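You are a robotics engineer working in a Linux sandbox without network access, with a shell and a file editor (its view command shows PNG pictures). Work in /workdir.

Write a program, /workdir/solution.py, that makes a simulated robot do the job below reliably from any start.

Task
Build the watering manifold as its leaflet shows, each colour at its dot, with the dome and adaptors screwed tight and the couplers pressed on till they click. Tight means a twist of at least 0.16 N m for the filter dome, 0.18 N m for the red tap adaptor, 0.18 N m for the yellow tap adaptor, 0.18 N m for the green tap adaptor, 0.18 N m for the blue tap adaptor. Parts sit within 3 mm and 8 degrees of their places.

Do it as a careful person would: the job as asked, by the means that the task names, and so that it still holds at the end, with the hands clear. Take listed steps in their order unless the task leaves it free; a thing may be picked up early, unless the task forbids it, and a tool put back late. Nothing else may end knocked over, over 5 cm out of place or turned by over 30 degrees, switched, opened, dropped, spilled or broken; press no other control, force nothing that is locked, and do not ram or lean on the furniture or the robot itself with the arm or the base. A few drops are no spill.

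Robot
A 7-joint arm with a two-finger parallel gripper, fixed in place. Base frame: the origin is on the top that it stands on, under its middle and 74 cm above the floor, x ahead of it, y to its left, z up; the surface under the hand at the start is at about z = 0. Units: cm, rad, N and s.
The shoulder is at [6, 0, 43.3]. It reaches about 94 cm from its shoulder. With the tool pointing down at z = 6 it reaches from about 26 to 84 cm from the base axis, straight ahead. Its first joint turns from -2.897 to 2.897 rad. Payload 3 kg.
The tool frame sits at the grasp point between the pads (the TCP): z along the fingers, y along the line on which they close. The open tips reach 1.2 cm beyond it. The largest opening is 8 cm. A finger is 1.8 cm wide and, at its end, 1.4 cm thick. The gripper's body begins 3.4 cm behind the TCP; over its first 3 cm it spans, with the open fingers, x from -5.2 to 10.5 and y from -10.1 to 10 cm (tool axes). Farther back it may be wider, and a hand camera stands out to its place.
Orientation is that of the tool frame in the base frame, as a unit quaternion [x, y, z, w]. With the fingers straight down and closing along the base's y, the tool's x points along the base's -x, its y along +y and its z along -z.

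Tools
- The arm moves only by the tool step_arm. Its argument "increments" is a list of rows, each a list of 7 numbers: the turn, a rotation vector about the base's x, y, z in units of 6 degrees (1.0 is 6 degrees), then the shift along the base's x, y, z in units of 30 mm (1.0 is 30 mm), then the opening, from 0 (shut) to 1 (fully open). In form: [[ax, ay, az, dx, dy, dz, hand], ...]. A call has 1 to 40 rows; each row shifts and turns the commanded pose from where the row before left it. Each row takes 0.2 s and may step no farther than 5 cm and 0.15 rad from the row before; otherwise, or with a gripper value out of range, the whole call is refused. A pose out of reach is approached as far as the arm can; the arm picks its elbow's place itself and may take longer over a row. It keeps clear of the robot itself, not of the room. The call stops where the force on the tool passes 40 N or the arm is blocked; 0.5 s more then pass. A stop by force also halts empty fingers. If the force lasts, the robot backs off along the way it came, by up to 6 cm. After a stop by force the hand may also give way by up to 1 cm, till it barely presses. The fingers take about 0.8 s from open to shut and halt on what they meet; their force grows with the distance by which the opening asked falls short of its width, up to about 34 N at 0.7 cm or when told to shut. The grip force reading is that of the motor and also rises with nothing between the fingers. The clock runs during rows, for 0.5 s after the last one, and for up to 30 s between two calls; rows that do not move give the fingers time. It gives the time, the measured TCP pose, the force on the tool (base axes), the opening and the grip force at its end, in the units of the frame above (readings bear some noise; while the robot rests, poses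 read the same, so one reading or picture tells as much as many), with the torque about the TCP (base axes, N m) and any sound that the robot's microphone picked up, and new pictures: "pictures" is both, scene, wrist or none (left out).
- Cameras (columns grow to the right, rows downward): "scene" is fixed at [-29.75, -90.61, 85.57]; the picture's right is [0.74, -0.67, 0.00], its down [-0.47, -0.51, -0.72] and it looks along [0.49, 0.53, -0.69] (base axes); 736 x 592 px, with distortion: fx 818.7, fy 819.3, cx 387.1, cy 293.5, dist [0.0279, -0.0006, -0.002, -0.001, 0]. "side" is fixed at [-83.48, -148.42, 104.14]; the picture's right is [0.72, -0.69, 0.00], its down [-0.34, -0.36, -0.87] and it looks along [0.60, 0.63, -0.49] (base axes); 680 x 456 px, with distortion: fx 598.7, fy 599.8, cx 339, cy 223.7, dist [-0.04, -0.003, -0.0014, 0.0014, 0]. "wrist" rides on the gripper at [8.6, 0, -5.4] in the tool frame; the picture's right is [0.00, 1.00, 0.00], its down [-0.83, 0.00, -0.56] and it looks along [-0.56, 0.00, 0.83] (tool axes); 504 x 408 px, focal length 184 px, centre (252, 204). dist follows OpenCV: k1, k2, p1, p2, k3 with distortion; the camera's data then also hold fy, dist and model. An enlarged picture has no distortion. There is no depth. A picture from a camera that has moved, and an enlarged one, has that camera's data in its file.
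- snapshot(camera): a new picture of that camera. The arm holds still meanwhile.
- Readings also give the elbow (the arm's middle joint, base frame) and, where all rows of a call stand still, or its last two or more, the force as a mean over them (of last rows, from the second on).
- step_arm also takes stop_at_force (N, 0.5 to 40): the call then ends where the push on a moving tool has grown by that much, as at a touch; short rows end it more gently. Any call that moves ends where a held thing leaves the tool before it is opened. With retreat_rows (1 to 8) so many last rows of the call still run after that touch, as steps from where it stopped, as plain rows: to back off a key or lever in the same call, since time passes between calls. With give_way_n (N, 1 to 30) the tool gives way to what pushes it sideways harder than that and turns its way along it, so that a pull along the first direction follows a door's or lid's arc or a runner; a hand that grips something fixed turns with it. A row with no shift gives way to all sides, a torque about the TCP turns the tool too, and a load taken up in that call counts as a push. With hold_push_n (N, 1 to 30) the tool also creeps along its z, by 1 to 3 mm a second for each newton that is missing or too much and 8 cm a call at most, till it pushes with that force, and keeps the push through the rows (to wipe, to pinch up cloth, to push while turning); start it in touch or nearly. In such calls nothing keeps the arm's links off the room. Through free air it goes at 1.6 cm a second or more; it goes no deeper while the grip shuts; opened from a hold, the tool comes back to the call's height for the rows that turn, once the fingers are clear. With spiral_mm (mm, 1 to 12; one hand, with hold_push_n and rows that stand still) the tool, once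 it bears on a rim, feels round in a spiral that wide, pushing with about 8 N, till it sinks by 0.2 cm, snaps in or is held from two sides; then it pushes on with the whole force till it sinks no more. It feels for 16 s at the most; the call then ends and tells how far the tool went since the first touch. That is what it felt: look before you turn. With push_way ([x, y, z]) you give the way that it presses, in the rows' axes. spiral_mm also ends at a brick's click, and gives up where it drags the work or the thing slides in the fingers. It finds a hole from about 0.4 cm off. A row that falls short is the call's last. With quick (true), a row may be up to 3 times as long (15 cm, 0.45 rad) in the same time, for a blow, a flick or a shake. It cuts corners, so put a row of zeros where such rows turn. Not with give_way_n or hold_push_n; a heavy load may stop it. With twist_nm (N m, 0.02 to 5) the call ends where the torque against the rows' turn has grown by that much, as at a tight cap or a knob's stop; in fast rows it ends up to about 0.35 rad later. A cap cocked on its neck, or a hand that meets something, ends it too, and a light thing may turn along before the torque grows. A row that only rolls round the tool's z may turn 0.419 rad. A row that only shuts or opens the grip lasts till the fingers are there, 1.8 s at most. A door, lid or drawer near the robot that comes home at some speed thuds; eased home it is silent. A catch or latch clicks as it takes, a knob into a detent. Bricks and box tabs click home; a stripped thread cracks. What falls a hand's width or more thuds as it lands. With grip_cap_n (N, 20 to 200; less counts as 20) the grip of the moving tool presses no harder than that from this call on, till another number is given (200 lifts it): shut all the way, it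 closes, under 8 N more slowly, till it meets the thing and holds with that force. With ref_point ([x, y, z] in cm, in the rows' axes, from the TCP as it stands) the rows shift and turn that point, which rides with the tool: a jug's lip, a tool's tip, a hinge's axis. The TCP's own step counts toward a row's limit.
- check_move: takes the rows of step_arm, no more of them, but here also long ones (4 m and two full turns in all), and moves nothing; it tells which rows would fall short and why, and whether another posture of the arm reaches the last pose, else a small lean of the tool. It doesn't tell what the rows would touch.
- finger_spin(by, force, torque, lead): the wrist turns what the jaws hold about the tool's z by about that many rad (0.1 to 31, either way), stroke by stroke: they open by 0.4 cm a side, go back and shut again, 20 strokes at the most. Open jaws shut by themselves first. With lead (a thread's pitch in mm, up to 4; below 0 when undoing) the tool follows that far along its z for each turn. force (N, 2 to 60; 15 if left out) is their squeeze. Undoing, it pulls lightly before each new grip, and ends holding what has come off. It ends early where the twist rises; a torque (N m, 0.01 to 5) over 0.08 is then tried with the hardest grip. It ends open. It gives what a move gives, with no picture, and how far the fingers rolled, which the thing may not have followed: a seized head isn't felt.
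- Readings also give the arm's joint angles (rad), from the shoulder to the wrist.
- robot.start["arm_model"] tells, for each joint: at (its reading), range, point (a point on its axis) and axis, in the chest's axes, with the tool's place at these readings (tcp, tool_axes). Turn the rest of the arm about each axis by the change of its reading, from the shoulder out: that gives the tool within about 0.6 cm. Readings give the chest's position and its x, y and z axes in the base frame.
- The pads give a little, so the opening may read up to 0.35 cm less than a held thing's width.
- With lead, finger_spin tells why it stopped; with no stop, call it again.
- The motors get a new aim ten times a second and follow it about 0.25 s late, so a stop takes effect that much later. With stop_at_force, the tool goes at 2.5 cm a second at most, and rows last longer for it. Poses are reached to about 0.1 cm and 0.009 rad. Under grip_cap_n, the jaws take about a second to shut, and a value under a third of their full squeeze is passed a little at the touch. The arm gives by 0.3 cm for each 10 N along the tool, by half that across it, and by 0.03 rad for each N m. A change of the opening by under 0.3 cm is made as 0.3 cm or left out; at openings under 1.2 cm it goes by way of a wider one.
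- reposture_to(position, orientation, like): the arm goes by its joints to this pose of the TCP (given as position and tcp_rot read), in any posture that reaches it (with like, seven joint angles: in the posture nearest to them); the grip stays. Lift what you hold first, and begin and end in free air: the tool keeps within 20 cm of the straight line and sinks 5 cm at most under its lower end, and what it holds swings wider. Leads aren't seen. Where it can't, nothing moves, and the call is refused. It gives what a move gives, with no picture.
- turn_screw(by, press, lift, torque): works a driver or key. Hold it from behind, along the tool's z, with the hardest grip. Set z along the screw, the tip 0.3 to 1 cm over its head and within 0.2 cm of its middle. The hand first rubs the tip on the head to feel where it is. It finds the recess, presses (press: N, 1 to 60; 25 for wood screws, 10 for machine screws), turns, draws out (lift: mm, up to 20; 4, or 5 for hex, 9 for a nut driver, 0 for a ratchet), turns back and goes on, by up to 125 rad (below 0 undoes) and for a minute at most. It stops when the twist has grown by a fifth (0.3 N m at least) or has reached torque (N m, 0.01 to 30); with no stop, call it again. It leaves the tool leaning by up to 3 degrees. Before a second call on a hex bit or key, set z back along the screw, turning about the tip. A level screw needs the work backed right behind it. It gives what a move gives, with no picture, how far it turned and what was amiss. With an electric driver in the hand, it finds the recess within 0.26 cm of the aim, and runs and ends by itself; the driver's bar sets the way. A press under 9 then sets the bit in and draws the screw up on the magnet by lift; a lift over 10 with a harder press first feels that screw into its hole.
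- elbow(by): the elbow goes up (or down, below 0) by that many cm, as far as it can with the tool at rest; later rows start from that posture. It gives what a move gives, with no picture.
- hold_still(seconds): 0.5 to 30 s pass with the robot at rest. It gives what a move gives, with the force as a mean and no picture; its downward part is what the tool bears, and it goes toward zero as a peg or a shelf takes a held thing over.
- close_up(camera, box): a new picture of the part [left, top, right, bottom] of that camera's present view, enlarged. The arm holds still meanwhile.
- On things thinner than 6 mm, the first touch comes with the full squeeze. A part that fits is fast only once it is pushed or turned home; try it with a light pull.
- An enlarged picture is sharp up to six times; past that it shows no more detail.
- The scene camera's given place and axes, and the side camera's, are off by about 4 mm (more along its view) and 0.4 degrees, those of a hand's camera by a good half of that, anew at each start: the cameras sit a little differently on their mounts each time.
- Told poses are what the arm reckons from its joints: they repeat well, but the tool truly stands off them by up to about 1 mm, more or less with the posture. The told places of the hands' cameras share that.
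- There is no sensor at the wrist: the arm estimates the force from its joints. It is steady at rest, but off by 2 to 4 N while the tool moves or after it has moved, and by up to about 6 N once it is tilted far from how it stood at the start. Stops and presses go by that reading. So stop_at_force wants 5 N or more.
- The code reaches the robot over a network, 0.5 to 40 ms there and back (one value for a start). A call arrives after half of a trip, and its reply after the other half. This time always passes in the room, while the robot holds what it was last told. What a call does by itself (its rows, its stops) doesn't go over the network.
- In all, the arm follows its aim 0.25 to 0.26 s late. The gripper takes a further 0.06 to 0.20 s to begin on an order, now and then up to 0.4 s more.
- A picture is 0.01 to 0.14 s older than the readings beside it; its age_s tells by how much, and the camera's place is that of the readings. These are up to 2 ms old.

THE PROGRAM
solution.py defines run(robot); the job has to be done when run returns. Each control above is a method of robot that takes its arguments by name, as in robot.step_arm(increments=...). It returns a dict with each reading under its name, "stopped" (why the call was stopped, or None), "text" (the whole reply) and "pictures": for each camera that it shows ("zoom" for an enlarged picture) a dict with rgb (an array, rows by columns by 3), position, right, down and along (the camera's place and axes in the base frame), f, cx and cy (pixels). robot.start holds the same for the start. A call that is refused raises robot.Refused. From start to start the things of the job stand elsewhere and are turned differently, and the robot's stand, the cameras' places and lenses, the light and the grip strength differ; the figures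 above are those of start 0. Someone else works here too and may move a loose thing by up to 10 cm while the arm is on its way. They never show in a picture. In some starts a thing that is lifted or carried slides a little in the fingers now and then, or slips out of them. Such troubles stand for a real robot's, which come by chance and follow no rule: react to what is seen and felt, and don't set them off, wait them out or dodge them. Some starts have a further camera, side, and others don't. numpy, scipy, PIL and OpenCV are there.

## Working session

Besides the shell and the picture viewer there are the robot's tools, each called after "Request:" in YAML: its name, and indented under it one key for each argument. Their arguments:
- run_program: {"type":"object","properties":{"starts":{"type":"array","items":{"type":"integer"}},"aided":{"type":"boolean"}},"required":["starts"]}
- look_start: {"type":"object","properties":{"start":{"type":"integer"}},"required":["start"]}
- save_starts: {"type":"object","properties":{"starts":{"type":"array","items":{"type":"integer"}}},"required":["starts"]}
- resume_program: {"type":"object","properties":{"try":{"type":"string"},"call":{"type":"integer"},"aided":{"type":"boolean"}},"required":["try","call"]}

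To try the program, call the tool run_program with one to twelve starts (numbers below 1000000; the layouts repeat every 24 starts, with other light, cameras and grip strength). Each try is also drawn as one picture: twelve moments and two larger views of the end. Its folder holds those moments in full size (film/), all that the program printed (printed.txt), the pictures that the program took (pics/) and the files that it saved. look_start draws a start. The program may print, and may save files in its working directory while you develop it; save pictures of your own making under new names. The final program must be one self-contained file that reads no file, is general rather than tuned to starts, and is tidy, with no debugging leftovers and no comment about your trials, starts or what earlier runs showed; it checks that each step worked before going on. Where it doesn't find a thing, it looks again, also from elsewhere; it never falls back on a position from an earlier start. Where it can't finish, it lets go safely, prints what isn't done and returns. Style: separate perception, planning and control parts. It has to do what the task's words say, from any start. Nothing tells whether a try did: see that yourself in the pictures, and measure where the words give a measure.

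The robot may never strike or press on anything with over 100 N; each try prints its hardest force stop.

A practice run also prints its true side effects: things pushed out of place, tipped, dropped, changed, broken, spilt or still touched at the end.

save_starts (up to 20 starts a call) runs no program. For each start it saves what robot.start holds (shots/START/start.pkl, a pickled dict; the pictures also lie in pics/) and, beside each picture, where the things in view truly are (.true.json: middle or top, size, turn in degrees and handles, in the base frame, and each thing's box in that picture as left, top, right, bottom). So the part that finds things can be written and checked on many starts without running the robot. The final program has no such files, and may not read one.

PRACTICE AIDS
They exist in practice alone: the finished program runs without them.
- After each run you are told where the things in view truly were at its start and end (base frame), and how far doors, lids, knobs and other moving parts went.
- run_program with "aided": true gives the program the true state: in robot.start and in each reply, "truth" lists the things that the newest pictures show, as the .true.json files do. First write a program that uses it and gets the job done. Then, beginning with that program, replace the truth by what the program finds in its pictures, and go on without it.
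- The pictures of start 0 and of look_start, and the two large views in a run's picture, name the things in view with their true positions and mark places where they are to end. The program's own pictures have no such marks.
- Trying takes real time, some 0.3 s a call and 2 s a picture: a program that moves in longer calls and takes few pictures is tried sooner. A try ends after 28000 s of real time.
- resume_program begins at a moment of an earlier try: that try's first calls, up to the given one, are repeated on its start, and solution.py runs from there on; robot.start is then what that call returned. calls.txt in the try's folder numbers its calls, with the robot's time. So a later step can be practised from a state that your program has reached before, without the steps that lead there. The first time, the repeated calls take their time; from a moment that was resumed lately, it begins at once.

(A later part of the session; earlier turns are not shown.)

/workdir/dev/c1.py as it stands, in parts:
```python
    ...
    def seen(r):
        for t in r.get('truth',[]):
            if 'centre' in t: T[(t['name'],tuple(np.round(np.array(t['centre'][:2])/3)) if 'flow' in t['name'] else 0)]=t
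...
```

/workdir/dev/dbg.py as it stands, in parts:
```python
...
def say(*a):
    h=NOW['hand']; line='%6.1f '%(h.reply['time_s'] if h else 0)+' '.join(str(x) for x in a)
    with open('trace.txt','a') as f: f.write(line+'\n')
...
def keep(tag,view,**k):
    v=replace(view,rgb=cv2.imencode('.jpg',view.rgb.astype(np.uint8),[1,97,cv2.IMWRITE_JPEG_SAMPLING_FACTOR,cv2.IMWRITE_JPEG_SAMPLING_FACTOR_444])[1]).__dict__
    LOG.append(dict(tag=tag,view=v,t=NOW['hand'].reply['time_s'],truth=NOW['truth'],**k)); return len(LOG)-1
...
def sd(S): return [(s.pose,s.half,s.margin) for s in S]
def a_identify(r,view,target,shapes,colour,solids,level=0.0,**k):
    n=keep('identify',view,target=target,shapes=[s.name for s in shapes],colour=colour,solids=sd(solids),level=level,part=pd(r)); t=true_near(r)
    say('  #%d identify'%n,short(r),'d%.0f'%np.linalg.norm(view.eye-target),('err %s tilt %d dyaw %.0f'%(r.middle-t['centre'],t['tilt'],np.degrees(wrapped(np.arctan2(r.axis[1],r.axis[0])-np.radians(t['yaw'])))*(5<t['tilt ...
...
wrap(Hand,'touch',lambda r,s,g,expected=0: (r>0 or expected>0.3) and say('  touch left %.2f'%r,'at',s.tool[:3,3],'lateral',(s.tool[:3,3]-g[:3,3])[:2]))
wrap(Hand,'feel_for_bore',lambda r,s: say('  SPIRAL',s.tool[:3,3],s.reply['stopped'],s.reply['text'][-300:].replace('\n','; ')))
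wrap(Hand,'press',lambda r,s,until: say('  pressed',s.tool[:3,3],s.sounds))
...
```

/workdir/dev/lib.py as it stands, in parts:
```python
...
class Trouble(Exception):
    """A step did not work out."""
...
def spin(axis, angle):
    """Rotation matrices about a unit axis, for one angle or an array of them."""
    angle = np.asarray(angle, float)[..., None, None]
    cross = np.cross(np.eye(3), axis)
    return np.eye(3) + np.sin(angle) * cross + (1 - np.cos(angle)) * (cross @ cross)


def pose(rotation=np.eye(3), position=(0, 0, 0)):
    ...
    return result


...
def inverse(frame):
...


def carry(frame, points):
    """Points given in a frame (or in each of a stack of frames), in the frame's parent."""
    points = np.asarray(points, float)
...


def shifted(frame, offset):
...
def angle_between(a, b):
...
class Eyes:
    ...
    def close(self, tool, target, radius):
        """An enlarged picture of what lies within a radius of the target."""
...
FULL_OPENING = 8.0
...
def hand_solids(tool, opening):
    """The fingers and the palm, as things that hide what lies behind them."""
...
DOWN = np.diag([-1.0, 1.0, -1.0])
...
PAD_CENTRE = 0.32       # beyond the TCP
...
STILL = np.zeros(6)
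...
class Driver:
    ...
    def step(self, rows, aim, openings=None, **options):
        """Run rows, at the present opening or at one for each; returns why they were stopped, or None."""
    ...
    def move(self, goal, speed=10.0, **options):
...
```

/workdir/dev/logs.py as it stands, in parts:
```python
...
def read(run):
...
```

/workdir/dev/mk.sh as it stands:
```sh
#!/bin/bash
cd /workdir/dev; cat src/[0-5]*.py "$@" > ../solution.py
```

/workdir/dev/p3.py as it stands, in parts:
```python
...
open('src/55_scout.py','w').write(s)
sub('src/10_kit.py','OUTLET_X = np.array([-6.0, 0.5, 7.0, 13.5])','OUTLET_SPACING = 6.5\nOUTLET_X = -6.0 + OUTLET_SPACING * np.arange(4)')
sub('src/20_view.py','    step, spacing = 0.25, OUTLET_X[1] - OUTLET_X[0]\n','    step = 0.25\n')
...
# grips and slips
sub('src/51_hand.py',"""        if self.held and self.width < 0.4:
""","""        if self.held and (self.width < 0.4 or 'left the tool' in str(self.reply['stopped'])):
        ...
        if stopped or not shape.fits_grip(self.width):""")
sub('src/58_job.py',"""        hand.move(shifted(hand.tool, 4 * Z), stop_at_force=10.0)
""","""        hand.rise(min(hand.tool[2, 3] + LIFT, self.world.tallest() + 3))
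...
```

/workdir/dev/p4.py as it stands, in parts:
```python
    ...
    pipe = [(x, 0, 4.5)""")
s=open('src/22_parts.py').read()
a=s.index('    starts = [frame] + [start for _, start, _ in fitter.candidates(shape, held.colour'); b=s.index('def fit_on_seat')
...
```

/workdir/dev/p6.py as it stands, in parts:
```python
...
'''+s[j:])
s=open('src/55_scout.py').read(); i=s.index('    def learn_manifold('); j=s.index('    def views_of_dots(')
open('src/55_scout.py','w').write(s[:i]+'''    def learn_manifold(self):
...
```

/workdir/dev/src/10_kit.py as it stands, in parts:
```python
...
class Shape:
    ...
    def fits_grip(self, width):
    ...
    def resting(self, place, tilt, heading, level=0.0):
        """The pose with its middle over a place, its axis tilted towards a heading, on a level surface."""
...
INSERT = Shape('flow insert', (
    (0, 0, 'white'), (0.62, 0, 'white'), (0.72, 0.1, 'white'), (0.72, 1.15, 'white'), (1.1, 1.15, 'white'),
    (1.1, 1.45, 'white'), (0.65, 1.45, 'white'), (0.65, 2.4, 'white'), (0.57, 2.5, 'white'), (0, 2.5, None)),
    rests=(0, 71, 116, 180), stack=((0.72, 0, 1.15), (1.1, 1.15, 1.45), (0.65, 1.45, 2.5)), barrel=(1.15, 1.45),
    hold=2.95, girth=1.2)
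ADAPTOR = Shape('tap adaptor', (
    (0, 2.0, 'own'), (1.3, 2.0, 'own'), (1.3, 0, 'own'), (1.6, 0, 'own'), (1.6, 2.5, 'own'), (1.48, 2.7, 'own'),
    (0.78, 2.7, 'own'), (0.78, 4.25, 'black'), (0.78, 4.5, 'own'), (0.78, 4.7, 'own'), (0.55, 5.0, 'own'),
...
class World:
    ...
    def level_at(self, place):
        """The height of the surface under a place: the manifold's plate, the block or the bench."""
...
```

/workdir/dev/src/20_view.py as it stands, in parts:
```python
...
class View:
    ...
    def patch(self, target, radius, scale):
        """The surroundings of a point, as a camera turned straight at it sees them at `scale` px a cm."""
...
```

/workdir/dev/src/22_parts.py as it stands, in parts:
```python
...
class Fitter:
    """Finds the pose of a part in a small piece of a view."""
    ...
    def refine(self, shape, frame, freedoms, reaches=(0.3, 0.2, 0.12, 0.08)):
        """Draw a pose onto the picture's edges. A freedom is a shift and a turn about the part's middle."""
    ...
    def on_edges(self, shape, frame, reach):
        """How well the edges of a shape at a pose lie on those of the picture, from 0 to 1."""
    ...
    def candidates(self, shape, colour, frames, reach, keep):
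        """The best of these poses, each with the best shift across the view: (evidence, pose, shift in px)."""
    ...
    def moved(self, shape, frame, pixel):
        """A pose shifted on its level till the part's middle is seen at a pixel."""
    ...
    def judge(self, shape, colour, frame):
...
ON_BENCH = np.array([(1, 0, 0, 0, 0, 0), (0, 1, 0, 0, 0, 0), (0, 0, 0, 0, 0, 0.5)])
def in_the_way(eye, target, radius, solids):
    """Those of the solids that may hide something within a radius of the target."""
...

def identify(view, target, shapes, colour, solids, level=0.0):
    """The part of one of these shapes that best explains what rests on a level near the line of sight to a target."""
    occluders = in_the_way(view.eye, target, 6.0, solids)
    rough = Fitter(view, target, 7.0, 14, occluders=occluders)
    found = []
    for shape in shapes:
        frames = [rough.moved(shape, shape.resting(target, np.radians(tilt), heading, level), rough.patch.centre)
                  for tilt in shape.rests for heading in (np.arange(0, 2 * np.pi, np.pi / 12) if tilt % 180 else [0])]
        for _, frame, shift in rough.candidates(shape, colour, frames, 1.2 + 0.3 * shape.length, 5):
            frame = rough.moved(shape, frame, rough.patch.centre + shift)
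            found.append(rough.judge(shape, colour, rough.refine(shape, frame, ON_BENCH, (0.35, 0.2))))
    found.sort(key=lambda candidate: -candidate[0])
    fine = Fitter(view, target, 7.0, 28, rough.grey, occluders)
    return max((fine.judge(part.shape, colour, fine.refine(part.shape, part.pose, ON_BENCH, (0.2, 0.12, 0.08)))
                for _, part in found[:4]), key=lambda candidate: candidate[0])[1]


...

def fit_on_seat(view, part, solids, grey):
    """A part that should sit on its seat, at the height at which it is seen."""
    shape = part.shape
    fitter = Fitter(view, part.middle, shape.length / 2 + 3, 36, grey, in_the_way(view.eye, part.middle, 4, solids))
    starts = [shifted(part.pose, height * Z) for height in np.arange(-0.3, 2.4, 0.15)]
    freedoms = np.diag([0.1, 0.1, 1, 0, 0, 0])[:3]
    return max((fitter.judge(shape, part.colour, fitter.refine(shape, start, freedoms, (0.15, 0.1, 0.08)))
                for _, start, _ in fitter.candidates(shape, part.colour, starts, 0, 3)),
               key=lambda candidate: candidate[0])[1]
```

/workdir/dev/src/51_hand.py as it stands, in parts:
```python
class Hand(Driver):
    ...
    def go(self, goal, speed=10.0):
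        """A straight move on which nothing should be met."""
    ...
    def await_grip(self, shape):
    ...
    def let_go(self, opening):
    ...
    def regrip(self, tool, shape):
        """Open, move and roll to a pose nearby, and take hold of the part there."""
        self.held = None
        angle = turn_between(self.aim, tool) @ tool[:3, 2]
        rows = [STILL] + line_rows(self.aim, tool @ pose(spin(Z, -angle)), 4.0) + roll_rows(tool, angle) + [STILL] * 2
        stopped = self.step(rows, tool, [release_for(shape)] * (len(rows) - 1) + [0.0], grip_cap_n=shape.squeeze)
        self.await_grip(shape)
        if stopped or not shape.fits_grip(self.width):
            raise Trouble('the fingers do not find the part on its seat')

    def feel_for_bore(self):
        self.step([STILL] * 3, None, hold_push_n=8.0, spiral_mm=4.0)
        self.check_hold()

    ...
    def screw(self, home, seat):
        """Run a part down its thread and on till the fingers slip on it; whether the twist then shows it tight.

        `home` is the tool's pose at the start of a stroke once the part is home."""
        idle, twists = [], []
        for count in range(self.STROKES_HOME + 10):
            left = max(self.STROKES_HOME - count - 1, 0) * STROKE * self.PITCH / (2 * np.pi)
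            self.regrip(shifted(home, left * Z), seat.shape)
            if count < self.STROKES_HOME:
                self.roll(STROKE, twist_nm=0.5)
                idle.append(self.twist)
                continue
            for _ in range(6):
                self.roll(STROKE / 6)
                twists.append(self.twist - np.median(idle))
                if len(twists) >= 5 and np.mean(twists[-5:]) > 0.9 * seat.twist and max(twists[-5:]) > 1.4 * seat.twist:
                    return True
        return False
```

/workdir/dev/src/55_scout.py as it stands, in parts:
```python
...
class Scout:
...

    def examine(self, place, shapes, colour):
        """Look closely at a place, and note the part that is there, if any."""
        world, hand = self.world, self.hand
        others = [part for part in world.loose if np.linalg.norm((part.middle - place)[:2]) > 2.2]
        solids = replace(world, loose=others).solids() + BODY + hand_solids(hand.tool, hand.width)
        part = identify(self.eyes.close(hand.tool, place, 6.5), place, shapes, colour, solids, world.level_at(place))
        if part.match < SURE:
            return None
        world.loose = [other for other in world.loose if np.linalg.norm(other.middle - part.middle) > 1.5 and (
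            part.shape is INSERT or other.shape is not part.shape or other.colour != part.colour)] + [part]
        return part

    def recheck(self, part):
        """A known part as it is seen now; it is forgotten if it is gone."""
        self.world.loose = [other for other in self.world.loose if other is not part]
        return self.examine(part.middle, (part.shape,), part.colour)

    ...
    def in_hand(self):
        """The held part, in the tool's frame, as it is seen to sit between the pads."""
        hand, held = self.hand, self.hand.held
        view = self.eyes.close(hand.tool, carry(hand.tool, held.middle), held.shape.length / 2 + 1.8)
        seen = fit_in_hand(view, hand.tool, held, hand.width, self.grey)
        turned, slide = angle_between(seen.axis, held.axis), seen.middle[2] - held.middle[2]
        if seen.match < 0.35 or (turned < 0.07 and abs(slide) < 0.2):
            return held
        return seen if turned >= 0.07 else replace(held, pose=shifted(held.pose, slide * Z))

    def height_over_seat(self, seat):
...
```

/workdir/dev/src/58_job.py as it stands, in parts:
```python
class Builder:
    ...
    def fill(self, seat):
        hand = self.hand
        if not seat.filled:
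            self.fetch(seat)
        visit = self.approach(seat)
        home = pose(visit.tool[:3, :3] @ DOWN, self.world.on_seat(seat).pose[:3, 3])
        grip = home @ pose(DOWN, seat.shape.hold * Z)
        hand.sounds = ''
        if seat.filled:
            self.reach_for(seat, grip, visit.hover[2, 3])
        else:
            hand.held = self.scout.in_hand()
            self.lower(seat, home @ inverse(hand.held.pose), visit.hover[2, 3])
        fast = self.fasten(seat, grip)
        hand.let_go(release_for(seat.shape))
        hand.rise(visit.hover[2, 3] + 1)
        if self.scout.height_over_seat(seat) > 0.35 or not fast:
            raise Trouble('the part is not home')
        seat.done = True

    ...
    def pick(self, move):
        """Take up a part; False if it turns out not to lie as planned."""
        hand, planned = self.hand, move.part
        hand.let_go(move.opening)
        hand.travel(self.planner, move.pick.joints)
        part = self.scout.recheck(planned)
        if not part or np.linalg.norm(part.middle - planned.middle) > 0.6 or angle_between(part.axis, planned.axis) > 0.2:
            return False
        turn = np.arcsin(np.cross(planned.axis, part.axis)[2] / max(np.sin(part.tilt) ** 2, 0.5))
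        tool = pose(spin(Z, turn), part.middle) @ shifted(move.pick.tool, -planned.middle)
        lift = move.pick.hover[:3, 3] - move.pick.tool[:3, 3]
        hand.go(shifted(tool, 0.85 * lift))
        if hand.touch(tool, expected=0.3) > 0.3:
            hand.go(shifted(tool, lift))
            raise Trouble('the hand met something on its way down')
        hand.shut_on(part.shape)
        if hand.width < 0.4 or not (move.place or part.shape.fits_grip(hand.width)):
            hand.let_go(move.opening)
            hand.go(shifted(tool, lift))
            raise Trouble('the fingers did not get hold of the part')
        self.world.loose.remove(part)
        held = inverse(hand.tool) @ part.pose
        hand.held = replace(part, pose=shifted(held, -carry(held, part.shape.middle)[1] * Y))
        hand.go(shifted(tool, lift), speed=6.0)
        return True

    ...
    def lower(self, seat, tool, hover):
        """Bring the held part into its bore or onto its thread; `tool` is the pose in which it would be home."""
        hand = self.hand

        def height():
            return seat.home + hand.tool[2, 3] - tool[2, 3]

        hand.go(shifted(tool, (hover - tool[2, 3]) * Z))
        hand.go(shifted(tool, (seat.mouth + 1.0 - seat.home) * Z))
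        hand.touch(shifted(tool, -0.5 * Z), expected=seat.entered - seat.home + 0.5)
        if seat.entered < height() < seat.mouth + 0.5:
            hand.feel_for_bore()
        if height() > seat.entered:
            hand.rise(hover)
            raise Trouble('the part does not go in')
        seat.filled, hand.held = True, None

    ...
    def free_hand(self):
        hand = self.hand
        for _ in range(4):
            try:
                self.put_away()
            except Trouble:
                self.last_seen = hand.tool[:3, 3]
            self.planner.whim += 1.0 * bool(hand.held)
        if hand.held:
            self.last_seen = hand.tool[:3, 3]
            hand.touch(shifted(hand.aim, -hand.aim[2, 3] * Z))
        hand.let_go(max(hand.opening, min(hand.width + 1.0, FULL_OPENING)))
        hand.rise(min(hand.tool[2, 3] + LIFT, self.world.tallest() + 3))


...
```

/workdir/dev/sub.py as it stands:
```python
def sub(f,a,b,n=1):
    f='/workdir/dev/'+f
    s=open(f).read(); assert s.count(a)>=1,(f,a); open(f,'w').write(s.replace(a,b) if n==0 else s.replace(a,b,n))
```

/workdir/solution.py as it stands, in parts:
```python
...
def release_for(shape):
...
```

```bash
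cd /workdir/dev; cat > p7.py <<'EOF'
from sub import sub
s=open('src/22_parts.py').read(); i=s.index('def identify('); j=s.index('def fit_on_seat(')
open('src/22_parts.py','w').write(s[:i]+'''def identify(view, target, shapes, colour, solids, level=0.0, likely_axis=Z):
    """The part of one of these shapes that best explains what rests on a level near the line of sight to a target."""
    def worth(candidate):
        evidence, part = candidate
        return evidence + 0.12 * abs(evidence) * (angle_between(part.axis, likely_axis) < 0.4)

    occluders = in_the_way(view.eye, target, 6.0, solids)
    rough = Fitter(view, target, 7.0, 14, occluders=occluders)
    found = []
    for shape in shapes:
        frames = [rough.moved(shape, shape.resting(target, np.radians(tilt), heading, level), rough.patch.centre)
                  for tilt in shape.rests for heading in (np.arange(0, 2 * np.pi, np.pi / 12) if tilt % 180 else [0])]
        for _, frame, shift in rough.candidates(shape, colour, frames, 1.2 + 0.3 * shape.length, 6):
            frame = rough.moved(shape, frame, rough.patch.centre + shift)
            found.append(rough.judge(shape, colour, rough.refine(shape, frame, ON_BENCH, (0.35, 0.2))))
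    fine = Fitter(view, target, 7.0, 28, rough.grey, occluders)
    return max((fine.judge(part.shape, colour, fine.refine(part.shape, part.pose, ON_BENCH, (0.2, 0.12, 0.08)))
                for _, part in sorted(found, key=worth)[-4:]), key=worth)[1]


def fit_in_hand(view, tool, held, opening, grey):
    """A held part, given and returned in the tool's frame; changed only if it has plainly slid or turned in the pads."""
    def best_fit(pitches, slides, freedoms):
        starts = [tool @ pose(spin(Y, pitch), slide * Z) @ held.pose for pitch, slide in product(pitches, slides)]
        starts.sort(key=lambda start: -fitter.on_edges(shape, start, 0.15))
        frames = [fitter.refine(shape, start, freedoms, (0.15, 0.1, 0.08)) for start in starts[:3]]
        return max((replace(held, pose=inverse(tool) @ frame, match=fitter.on_edges(shape, frame, 0.08))
                    for frame in frames), key=lambda part: part.match)

    shape, middle = held.shape, carry(tool, held.middle)
    fitter = Fitter(view, middle, shape.length / 2 + 3, 36, grey, hand_solids(tool, opening))
    _, closing, along = tool[:3, :3].T
    sliding, slides = np.r_[along, 0, 0, 0], np.linspace(-0.6, 1.6, 12)
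    turning = 0.3 * np.r_[np.cross(carry(tool, PAD_CENTRE * Z) - middle, closing), closing]
    unmoved, slid = best_fit([0], [0], [sliding]), best_fit([0], slides, [sliding])
    turned = best_fit(np.linspace(-0.4, 0.4, 5), slides, [sliding, turning])
    if angle_between(turned.axis, held.axis) > 0.14 and turned.match > max(0.5, slid.match + 0.12):
        return turned
    if abs(slid.middle[2] - held.middle[2]) > 0.3 and slid.match > max(0.4, unmoved.match + 0.08):
        return slid
    return replace(held, match=unmoved.match)


'''+s[j:])
sub('src/55_scout.py','''        seen = fit_in_hand(view, hand.tool, held, hand.width, self.grey)
        turned, slide = angle_between(seen.axis, held.axis), seen.middle[2] - held.middle[2]
        if seen.match < 0.35 or (turned < 0.07 and abs(slide) < 0.2):
            return held
        return seen if turned >= 0.07 else replace(held, pose=shifted(held.pose, slide * Z))
''','''        return fit_in_hand(view, hand.tool, held, hand.width, self.grey)
''')
sub('src/55_scout.py','''def examine(self, place, shapes, colour):''','''def examine(self, place, shapes, colour, likely_axis=Z):''')
sub('src/55_scout.py','''        part = identify(self.eyes.close(hand.tool, place, 6.5), place, shapes, colour, solids, world.level_at(place))
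''','''        view = self.eyes.close(hand.tool, place, 6.5)
        part = identify(view, place, shapes, colour, solids, world.level_at(place), likely_axis)
''')
sub('src/55_scout.py','''(part.shape,), part.colour)''','''(part.shape,), part.colour, part.axis)''')
sub('dbg.py','''def a_identify(r,view,target,shapes,colour,solids,level=0.0,**k):
    n=keep('identify',view,''','''def a_identify(r,view,target,shapes,colour,solids,level=0.0,likely=Z):
    n=keep('identify',view,likely=likely,''')
# an insert on its head is felt
sub('src/10_kit.py','''    hold=2.95, girth=1.2)
''','''    hold=2.95, girth=1.2)
INSERT_FOOT = 1.25      # an insert that is wider between the pads stands on its head
''')
sub('src/58_job.py','''        if hand.width < 0.4 or not (move.place or part.shape.fits_grip(hand.width)):
            hand.let_go(move.opening)
            hand.go(shifted(tool, lift))
            raise Trouble('the fingers did not get hold of the part')
''','''        on_its_head = not move.place and part.shape is INSERT and INSERT_FOOT < hand.width < INSERT_FOOT + 0.25
        if on_its_head:
            part.pose = part.pose @ pose(DOWN, part.shape.length * Z)
        if on_its_head or hand.width < 0.4 or not (move.place or part.shape.fits_grip(hand.width)):
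            hand.let_go(move.opening)
            hand.go(shifted(tool, lift))
            raise Trouble('the fingers did not get the right hold of the part')
''')
sub('src/58_job.py','''        if seat.entered < height() < seat.mouth + 0.5:
            hand.feel_for_bore()
''','''        for reach in (4.0, 6.0):
            if seat.entered < height() < seat.mouth + 0.5:
                hand.feel_for_bore(reach)
''')
sub('src/51_hand.py','''    def feel_for_bore(self):
        self.step([STILL] * 3, None, hold_push_n=8.0, spiral_mm=4.0)''','''    def feel_for_bore(self, reach_mm):
        self.step([STILL] * 3, None, hold_push_n=8.0, spiral_mm=reach_mm)''')
sub('dbg.py',"lambda r,s: say('  SPIRAL'","lambda r,s,mm: say('  SPIRAL',mm")
sub('src/58_job.py','''        hand.let_go(max(hand.opening, min(hand.width + 1.0, FULL_OPENING)))
''','''        hand.let_go(hand.opening or min(hand.width + 1.0, FULL_OPENING))
''')
EOF
python p7.py; ./lib.sh; python evh.py hand 023; grep -n -B8 -A6 "do not find" ../runs/023_start8/trace.txt | cut -c1-200; grep -h "screwed" ../runs/023_start{1,8}/trace.txt | cut -c1-230
```

```text
hand filter dome 6 match [0.34 0.35 0.42] err [-0.04  0.01  0.01] sd [0.1  0.05 0.04]
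hand filter screen 6 match [0.3  0.38 0.61] err [ 0.01 -0.01  0.  ] sd [0.04 0.03 0.02]
hand flow insert 24 match [0.16 0.27 0.42] err [-0.06  0.01  0.01] sd [0.1  0.04 0.03]
hand hose coupler 16 match [0.34 0.39 0.54] err [-0.02 -0.01  0.  ] sd [0.09 0.03 0.03]
hand tap adaptor 16 match [0.45 0.48 0.6 ] err [-0.08 -0.   -0.  ] sd [0.08 0.04 0.04]
023_start1 #39 hand flow insert m0.16 moved [0. 0. 0.] err [ 0.03 -0.04  0.06] pitch 0.1 true tilt 0
023_start6 #44 hand flow insert m0.24 moved [0. 0. 0.] err [0.03 0.04 0.01] pitch -0.1 true tilt 0
023_start6 #50 hand flow insert m0.25 moved [0. 0. 0.] err [-0.1   0.04 -0.05] pitch 0.1 true tilt 0
023_start6 #60 hand flow insert m0.37 moved [0. 0. 0.] err [-0.29  0.03 -0.  ] pitch 0.0 true tilt 0
023_start6 #65 hand flow insert m0.31 moved [0. 0. 0.] err [-0.3   0.06  0.  ] pitch -0.3 true tilt 0
139- 657.0   touch left 0.92 at [43.36 11.38  2.43] lateral [ 0.04 -0.  ]
140- 659.5  move red adaptor [43.   11.38  2.5 ] t0 m0.87 open 5.2 skew 0 z [ 0.  0. -1.] cost 0.2
141- 664.0   #59 identify red adaptor [42.92 11.35  2.5 ] t0 m0.80 d14 err [-0.08  0.05  0.  ] tilt 0 dyaw -0
142- 672.3  picked w 3.12
143- 683.2   manifold [33.28 40.22  0.03] -1.16 n 4 misfit 0.010
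144- 683.2   #60 in hand thought [ 0.02  0.   -0.21] seen [-0.    0.   -0.07] pitch -0.3 m0.60 w3.12 true [0.04 0.01 0.03] tilt 0
145- 693.8   touch left 1.03 at [27.27 40.17  9.24] lateral [-0.01 -0.16]
146- 741.5   STOP stopped in row 10: the force on the tool passed its limit at 40 N (the readings are from after the stop); the  [27.27 40.29  8.93]
147: 743.0 TROUBLE in screw : the fingers do not find the part on its seat | tool [27.32 40.26  8.93] w 3.05
148- 745.3  look round [27.32 40.26  8.93]
149- 750.5   #61 identify yellow adaptor [22.65 29.07  1.6 ] t90 m0.87 d32 err [0.05 0.07 0.  ] tilt 90 dyaw -5
150- 750.5   #62 overview 3 spots
151- 750.5 SEAT red tap adaptor
152- 756.0   manifold [33.23 40.19  0.02] -1.12 n 4 misfit 0.009
153- 757.0   #63 on seat [ 0.02 -0.06  0.15] m0.79 true [ 0.07 -0.11  0.18] tilt 0
 316.7   screwed True free [-0.11 -0.07  0.15  0.05  0.03  0.18 -0.02  0.09 -0.03  0.08  0.05 -0.32] then [0.17 0.52 0.47 0.18 0.51] force [ 6.3 -1.4  1.4]
 692.8   screwed True free [ 0.15  0.03 -0.06 -0.06  0.07 -0.04  0.04  0.03 -0.08  0.07  0.1   0.25] then [0.39 0.2  0.26 0.57 0.33] force [ 2.  -5.3  0.7]
 853.3   screwed True free [ 0.   -0.16 -0.1  -0.17 -0.08 -0.12  0.   -0.03 -0.01 -0.05 -0.07 -0.19] then [0.31 0.32 0.53 0.13 0.42] force [ 1.5 -5.7  2.8]
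1038.0   screwed True free [ 0.04 -0.07 -0.16 -0.06 -0.06  0.02 -0.23  0.04 -0.08  0.04 -0.04  0.15] then [0.23 0.15 0.41 0.51 0.37] force [ 2.1 -3.2  2.9]
1169.5   screwed True free [ 0.02 -0.06 -0.04  0.    0.07  0.01  0.05 -0.06 -0.01 -0.14 -0.07  0.13] then [0.1  0.51 0.41 0.15 0.29] force [ 4.1 -3.3  0.5]
 319.9   screwed True free [-0.01 -0.1   0.03 -0.01  0.11 -0.02 -0.18 -0.14 -0.04  0.06  0.06  0.13] then [0.24 0.23 0.55 0.41 0.41] force [-1.  -3.9  4.9]
 829.0   screwed True free [-0.03  0.02 -0.14 -0.28 -0.06 -0.06 -0.12  0.04  0.04 -0.17  0.02  0.02] then [-0.25  0.29  0.   -0.05  0.04 -0.11 -0.07 -0.18  0.03  0.28  0.29  0.21  0.22] force [-0.1 -3.1  2.7]
1025.3   screwed True free [ 0.03 -0.17 -0.17 -0.05  0.05  0.1  -0.05  0.03 -0.11  0.06  0.09  0.33] then [0.25 0.27 0.35 0.32 0.14] force [-0.4 -2.5  1.5]
1203.0   screwed True free [-0.31  0.07 -0.13 -0.06 -0.09 -0.11 -0.01  0.11  0.1  -0.01 -0.08  0.02] then [0.31 0.45 0.09 0.08 0.27] force [ 1.  -1.6  2.4]
1339.2   screwed True free [-0.14 -0.26 -0.25 -0.16 -0.1  -0.17 -0.14 -0.22 -0.01  0.06 -0.14  0.07] then [ 0.16 -0.06  0.42  0.03  0.36] force [1.7 0.4 2.9]
```

```bash
cd /workdir; for s in 1 5 8 33; do grep -A7 "in hand.* w\(3\.\|4\.7\)" runs/023_start$s/trace.txt | grep -v "^--" | grep "in hand\|touch\|SPIRAL\|on seat" | sed -e 's/.*in hand.*true/| hand/' -e 's/.*touch left/ left/' -e 's/.*SPIRAL/ SP/' -e 's/.*on seat.*true/ seat true/' -e 's/ tilt [0-9]*//' -e 's/None.*//' | cut -c1-64 | tr -d '\n' | tr '|' '\n'; done | cut -c1-200
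```

```text
 hand [-0.14 -0.03 -0.04] left 1.50 at [22.53 40.44 12.19] lateral [-0.03 -0.04] SP [22.52 40.33 11.84] stopped in row 3: it sank and bears agai seat true [-0.03 -0.1   0.06]
 hand [ 0.19 -0.04 -0.02] left 1.51 at [29.93 40.6   9.64] lateral [-0.11  0.  ] SP [29.83 40.48  9.2 ] stopped in row 3: it sank and bears agai seat true [-0.02 -0.21  0.06]
 hand [ 0.22 -0.01  0.04] left 1.38 at [36.49 40.66  9.56] lateral [-0.02  0.03] SP [36.41 40.56  9.24] stopped in row 3: it sank and bears agai seat true [ 0.   -0.16  0.01]
 hand [ 0.1  -0.01 -0.04] left 1.46 at [42.99 40.68  9.69] lateral [0.   0.02] SP [42.83 40.52  9.26] stopped in row 3: it sank and bears agai seat true [ 0.02 -0.16 -0.  ]
 hand [ 0.09 -0.04 -0.07] left 1.08 at [49.53 40.71  9.36] lateral [0.04 0.02] seat true [ 0.01 -0.18 -0.02]
 hand [ 0.12  0.05 -0.04] left 1.05 at [39.49 50.73 11.87] lateral [-0.   -0.05] seat true [ 0.    0.03 -0.05]
 hand [-0.08 -0.   -0.03] left 1.37 at [39.57 43.35  9.57] lateral [0.03 0.08] SP [39.54 43.33  9.25] stopped in row 3: it sank and bears agai seat true [-0.02  0.04 -0.02]
 hand [ 0.16 -0.04 -0.04] left 1.03 at [39.6  36.79  9.25] lateral [0.11 0.01] seat true [-0.02  0.02 -0.01]
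 hand [0.01 0.02 0.  ] left 1.02 at [39.52 30.28  9.24] lateral [0.   0.03] seat true [-0.01  0.03 -0.01]
 hand [0.1  0.01 0.04] left 1.11 at [39.53 23.78  9.26] lateral [0.05 0.02] seat true [0.08 0.04 0.03]
 hand [0.04 0.01 0.03] left 1.03 at [27.27 40.17  9.24] lateral [-0.01 -0.16]
 hand [-0.01  0.03  0.02] left 1.69 at [33.76 40.14  9.94] lateral [-0.05  0.04] SP [33.79 39.94  9.16] stopped in row 3: it sank and bears agai seat true [-0.   -0.21 -0.05]
 hand [ 0.06 -0.04  0.03] left 1.72 at [40.33 40.    9.95] lateral [0.1  0.05] SP [40.18 39.82  9.22] stopped in row 3: it sank and bears agai seat true [ 0.02 -0.14 -0.04]
 hand [ 0.1   0.09 -0.05] left 1.77 at [46.75 39.84  9.99] lateral [ 0.01 -0.  ] SP [46.75 39.68  9.33] stopped in row 3: it sank and bears agai seat true [ 0.06 -0.12 -0.02]
 hand [0.1  0.04 0.07] left 1.07 at [ 38.1  -16.04  11.82] lateral [-0.03 -0.02] seat true [-0.03  0.04 -0.01]
 hand [ 0.06 -0.04  0.01] left 1.01 at [ 38.43 -23.49   9.24] lateral [-0.06 -0.04] seat true [-0.09 -0.04 -0.03]
 hand [0.14 0.02 0.01] left 1.04 at [ 38.67 -29.95   9.24] lateral [-0.08 -0.02] seat true [-0.06 -0.04  0.01]
 hand [ 0.02 -0.02  0.07] left 1.06 at [ 39.02 -36.43   9.27] lateral [-0.05 -0.03] seat true [-0.04 -0.05 -0.  ]
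 hand [ 0.02  0.08 -0.  ] left 1.07 at [ 39.31 -42.98   9.26] lateral [-0.01 -0.02] seat true [-0.03  0.05  0.04]
```

```bash
cd /workdir/dev; cat > p8.py <<'EOF'
from sub import sub
sub('src/51_hand.py','''        stopped = self.step(rows, tool, [release_for(shape)] * (len(rows) - 1) + [0.0], grip_cap_n=shape.squeeze)
        self.await_grip(shape)
        if stopped or not shape.fits_grip(self.width):
''','''        self.step(rows, tool, [release_for(shape)] * (len(rows) - 1) + [0.0], grip_cap_n=shape.squeeze)
        self.await_grip(shape)
        if np.abs(inverse(tool) @ self.tool - pose()).max() > 0.4 or not shape.fits_grip(self.width):
''')
sub('src/51_hand.py','''                if len(twists) >= 5 and np.mean(twists[-5:]) > 0.9 * seat.twist and max(twists[-5:]) > 1.4 * seat.twist:
''','''                if len(twists) >= 9 and np.mean(twists[-9:]) > seat.twist and max(twists[-9:]) > 1.5 * seat.twist:
''')
sub('src/58_job.py','''            self.lower(seat, home @ inverse(hand.held.pose), visit.hover[2, 3])
''','''            self.lower(seat, home @ inverse(hand.held.pose), visit.hover[2, 3])
            grip = grip @ pose(position=(inverse(grip) @ hand.tool)[1, 3] * Y)
''')
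EOF
python p8.py; ./mk.sh dbg.py; python -m pyflakes ../solution.py 2>&1 | head
```

```text
python3.13: No module named pyflakes
```

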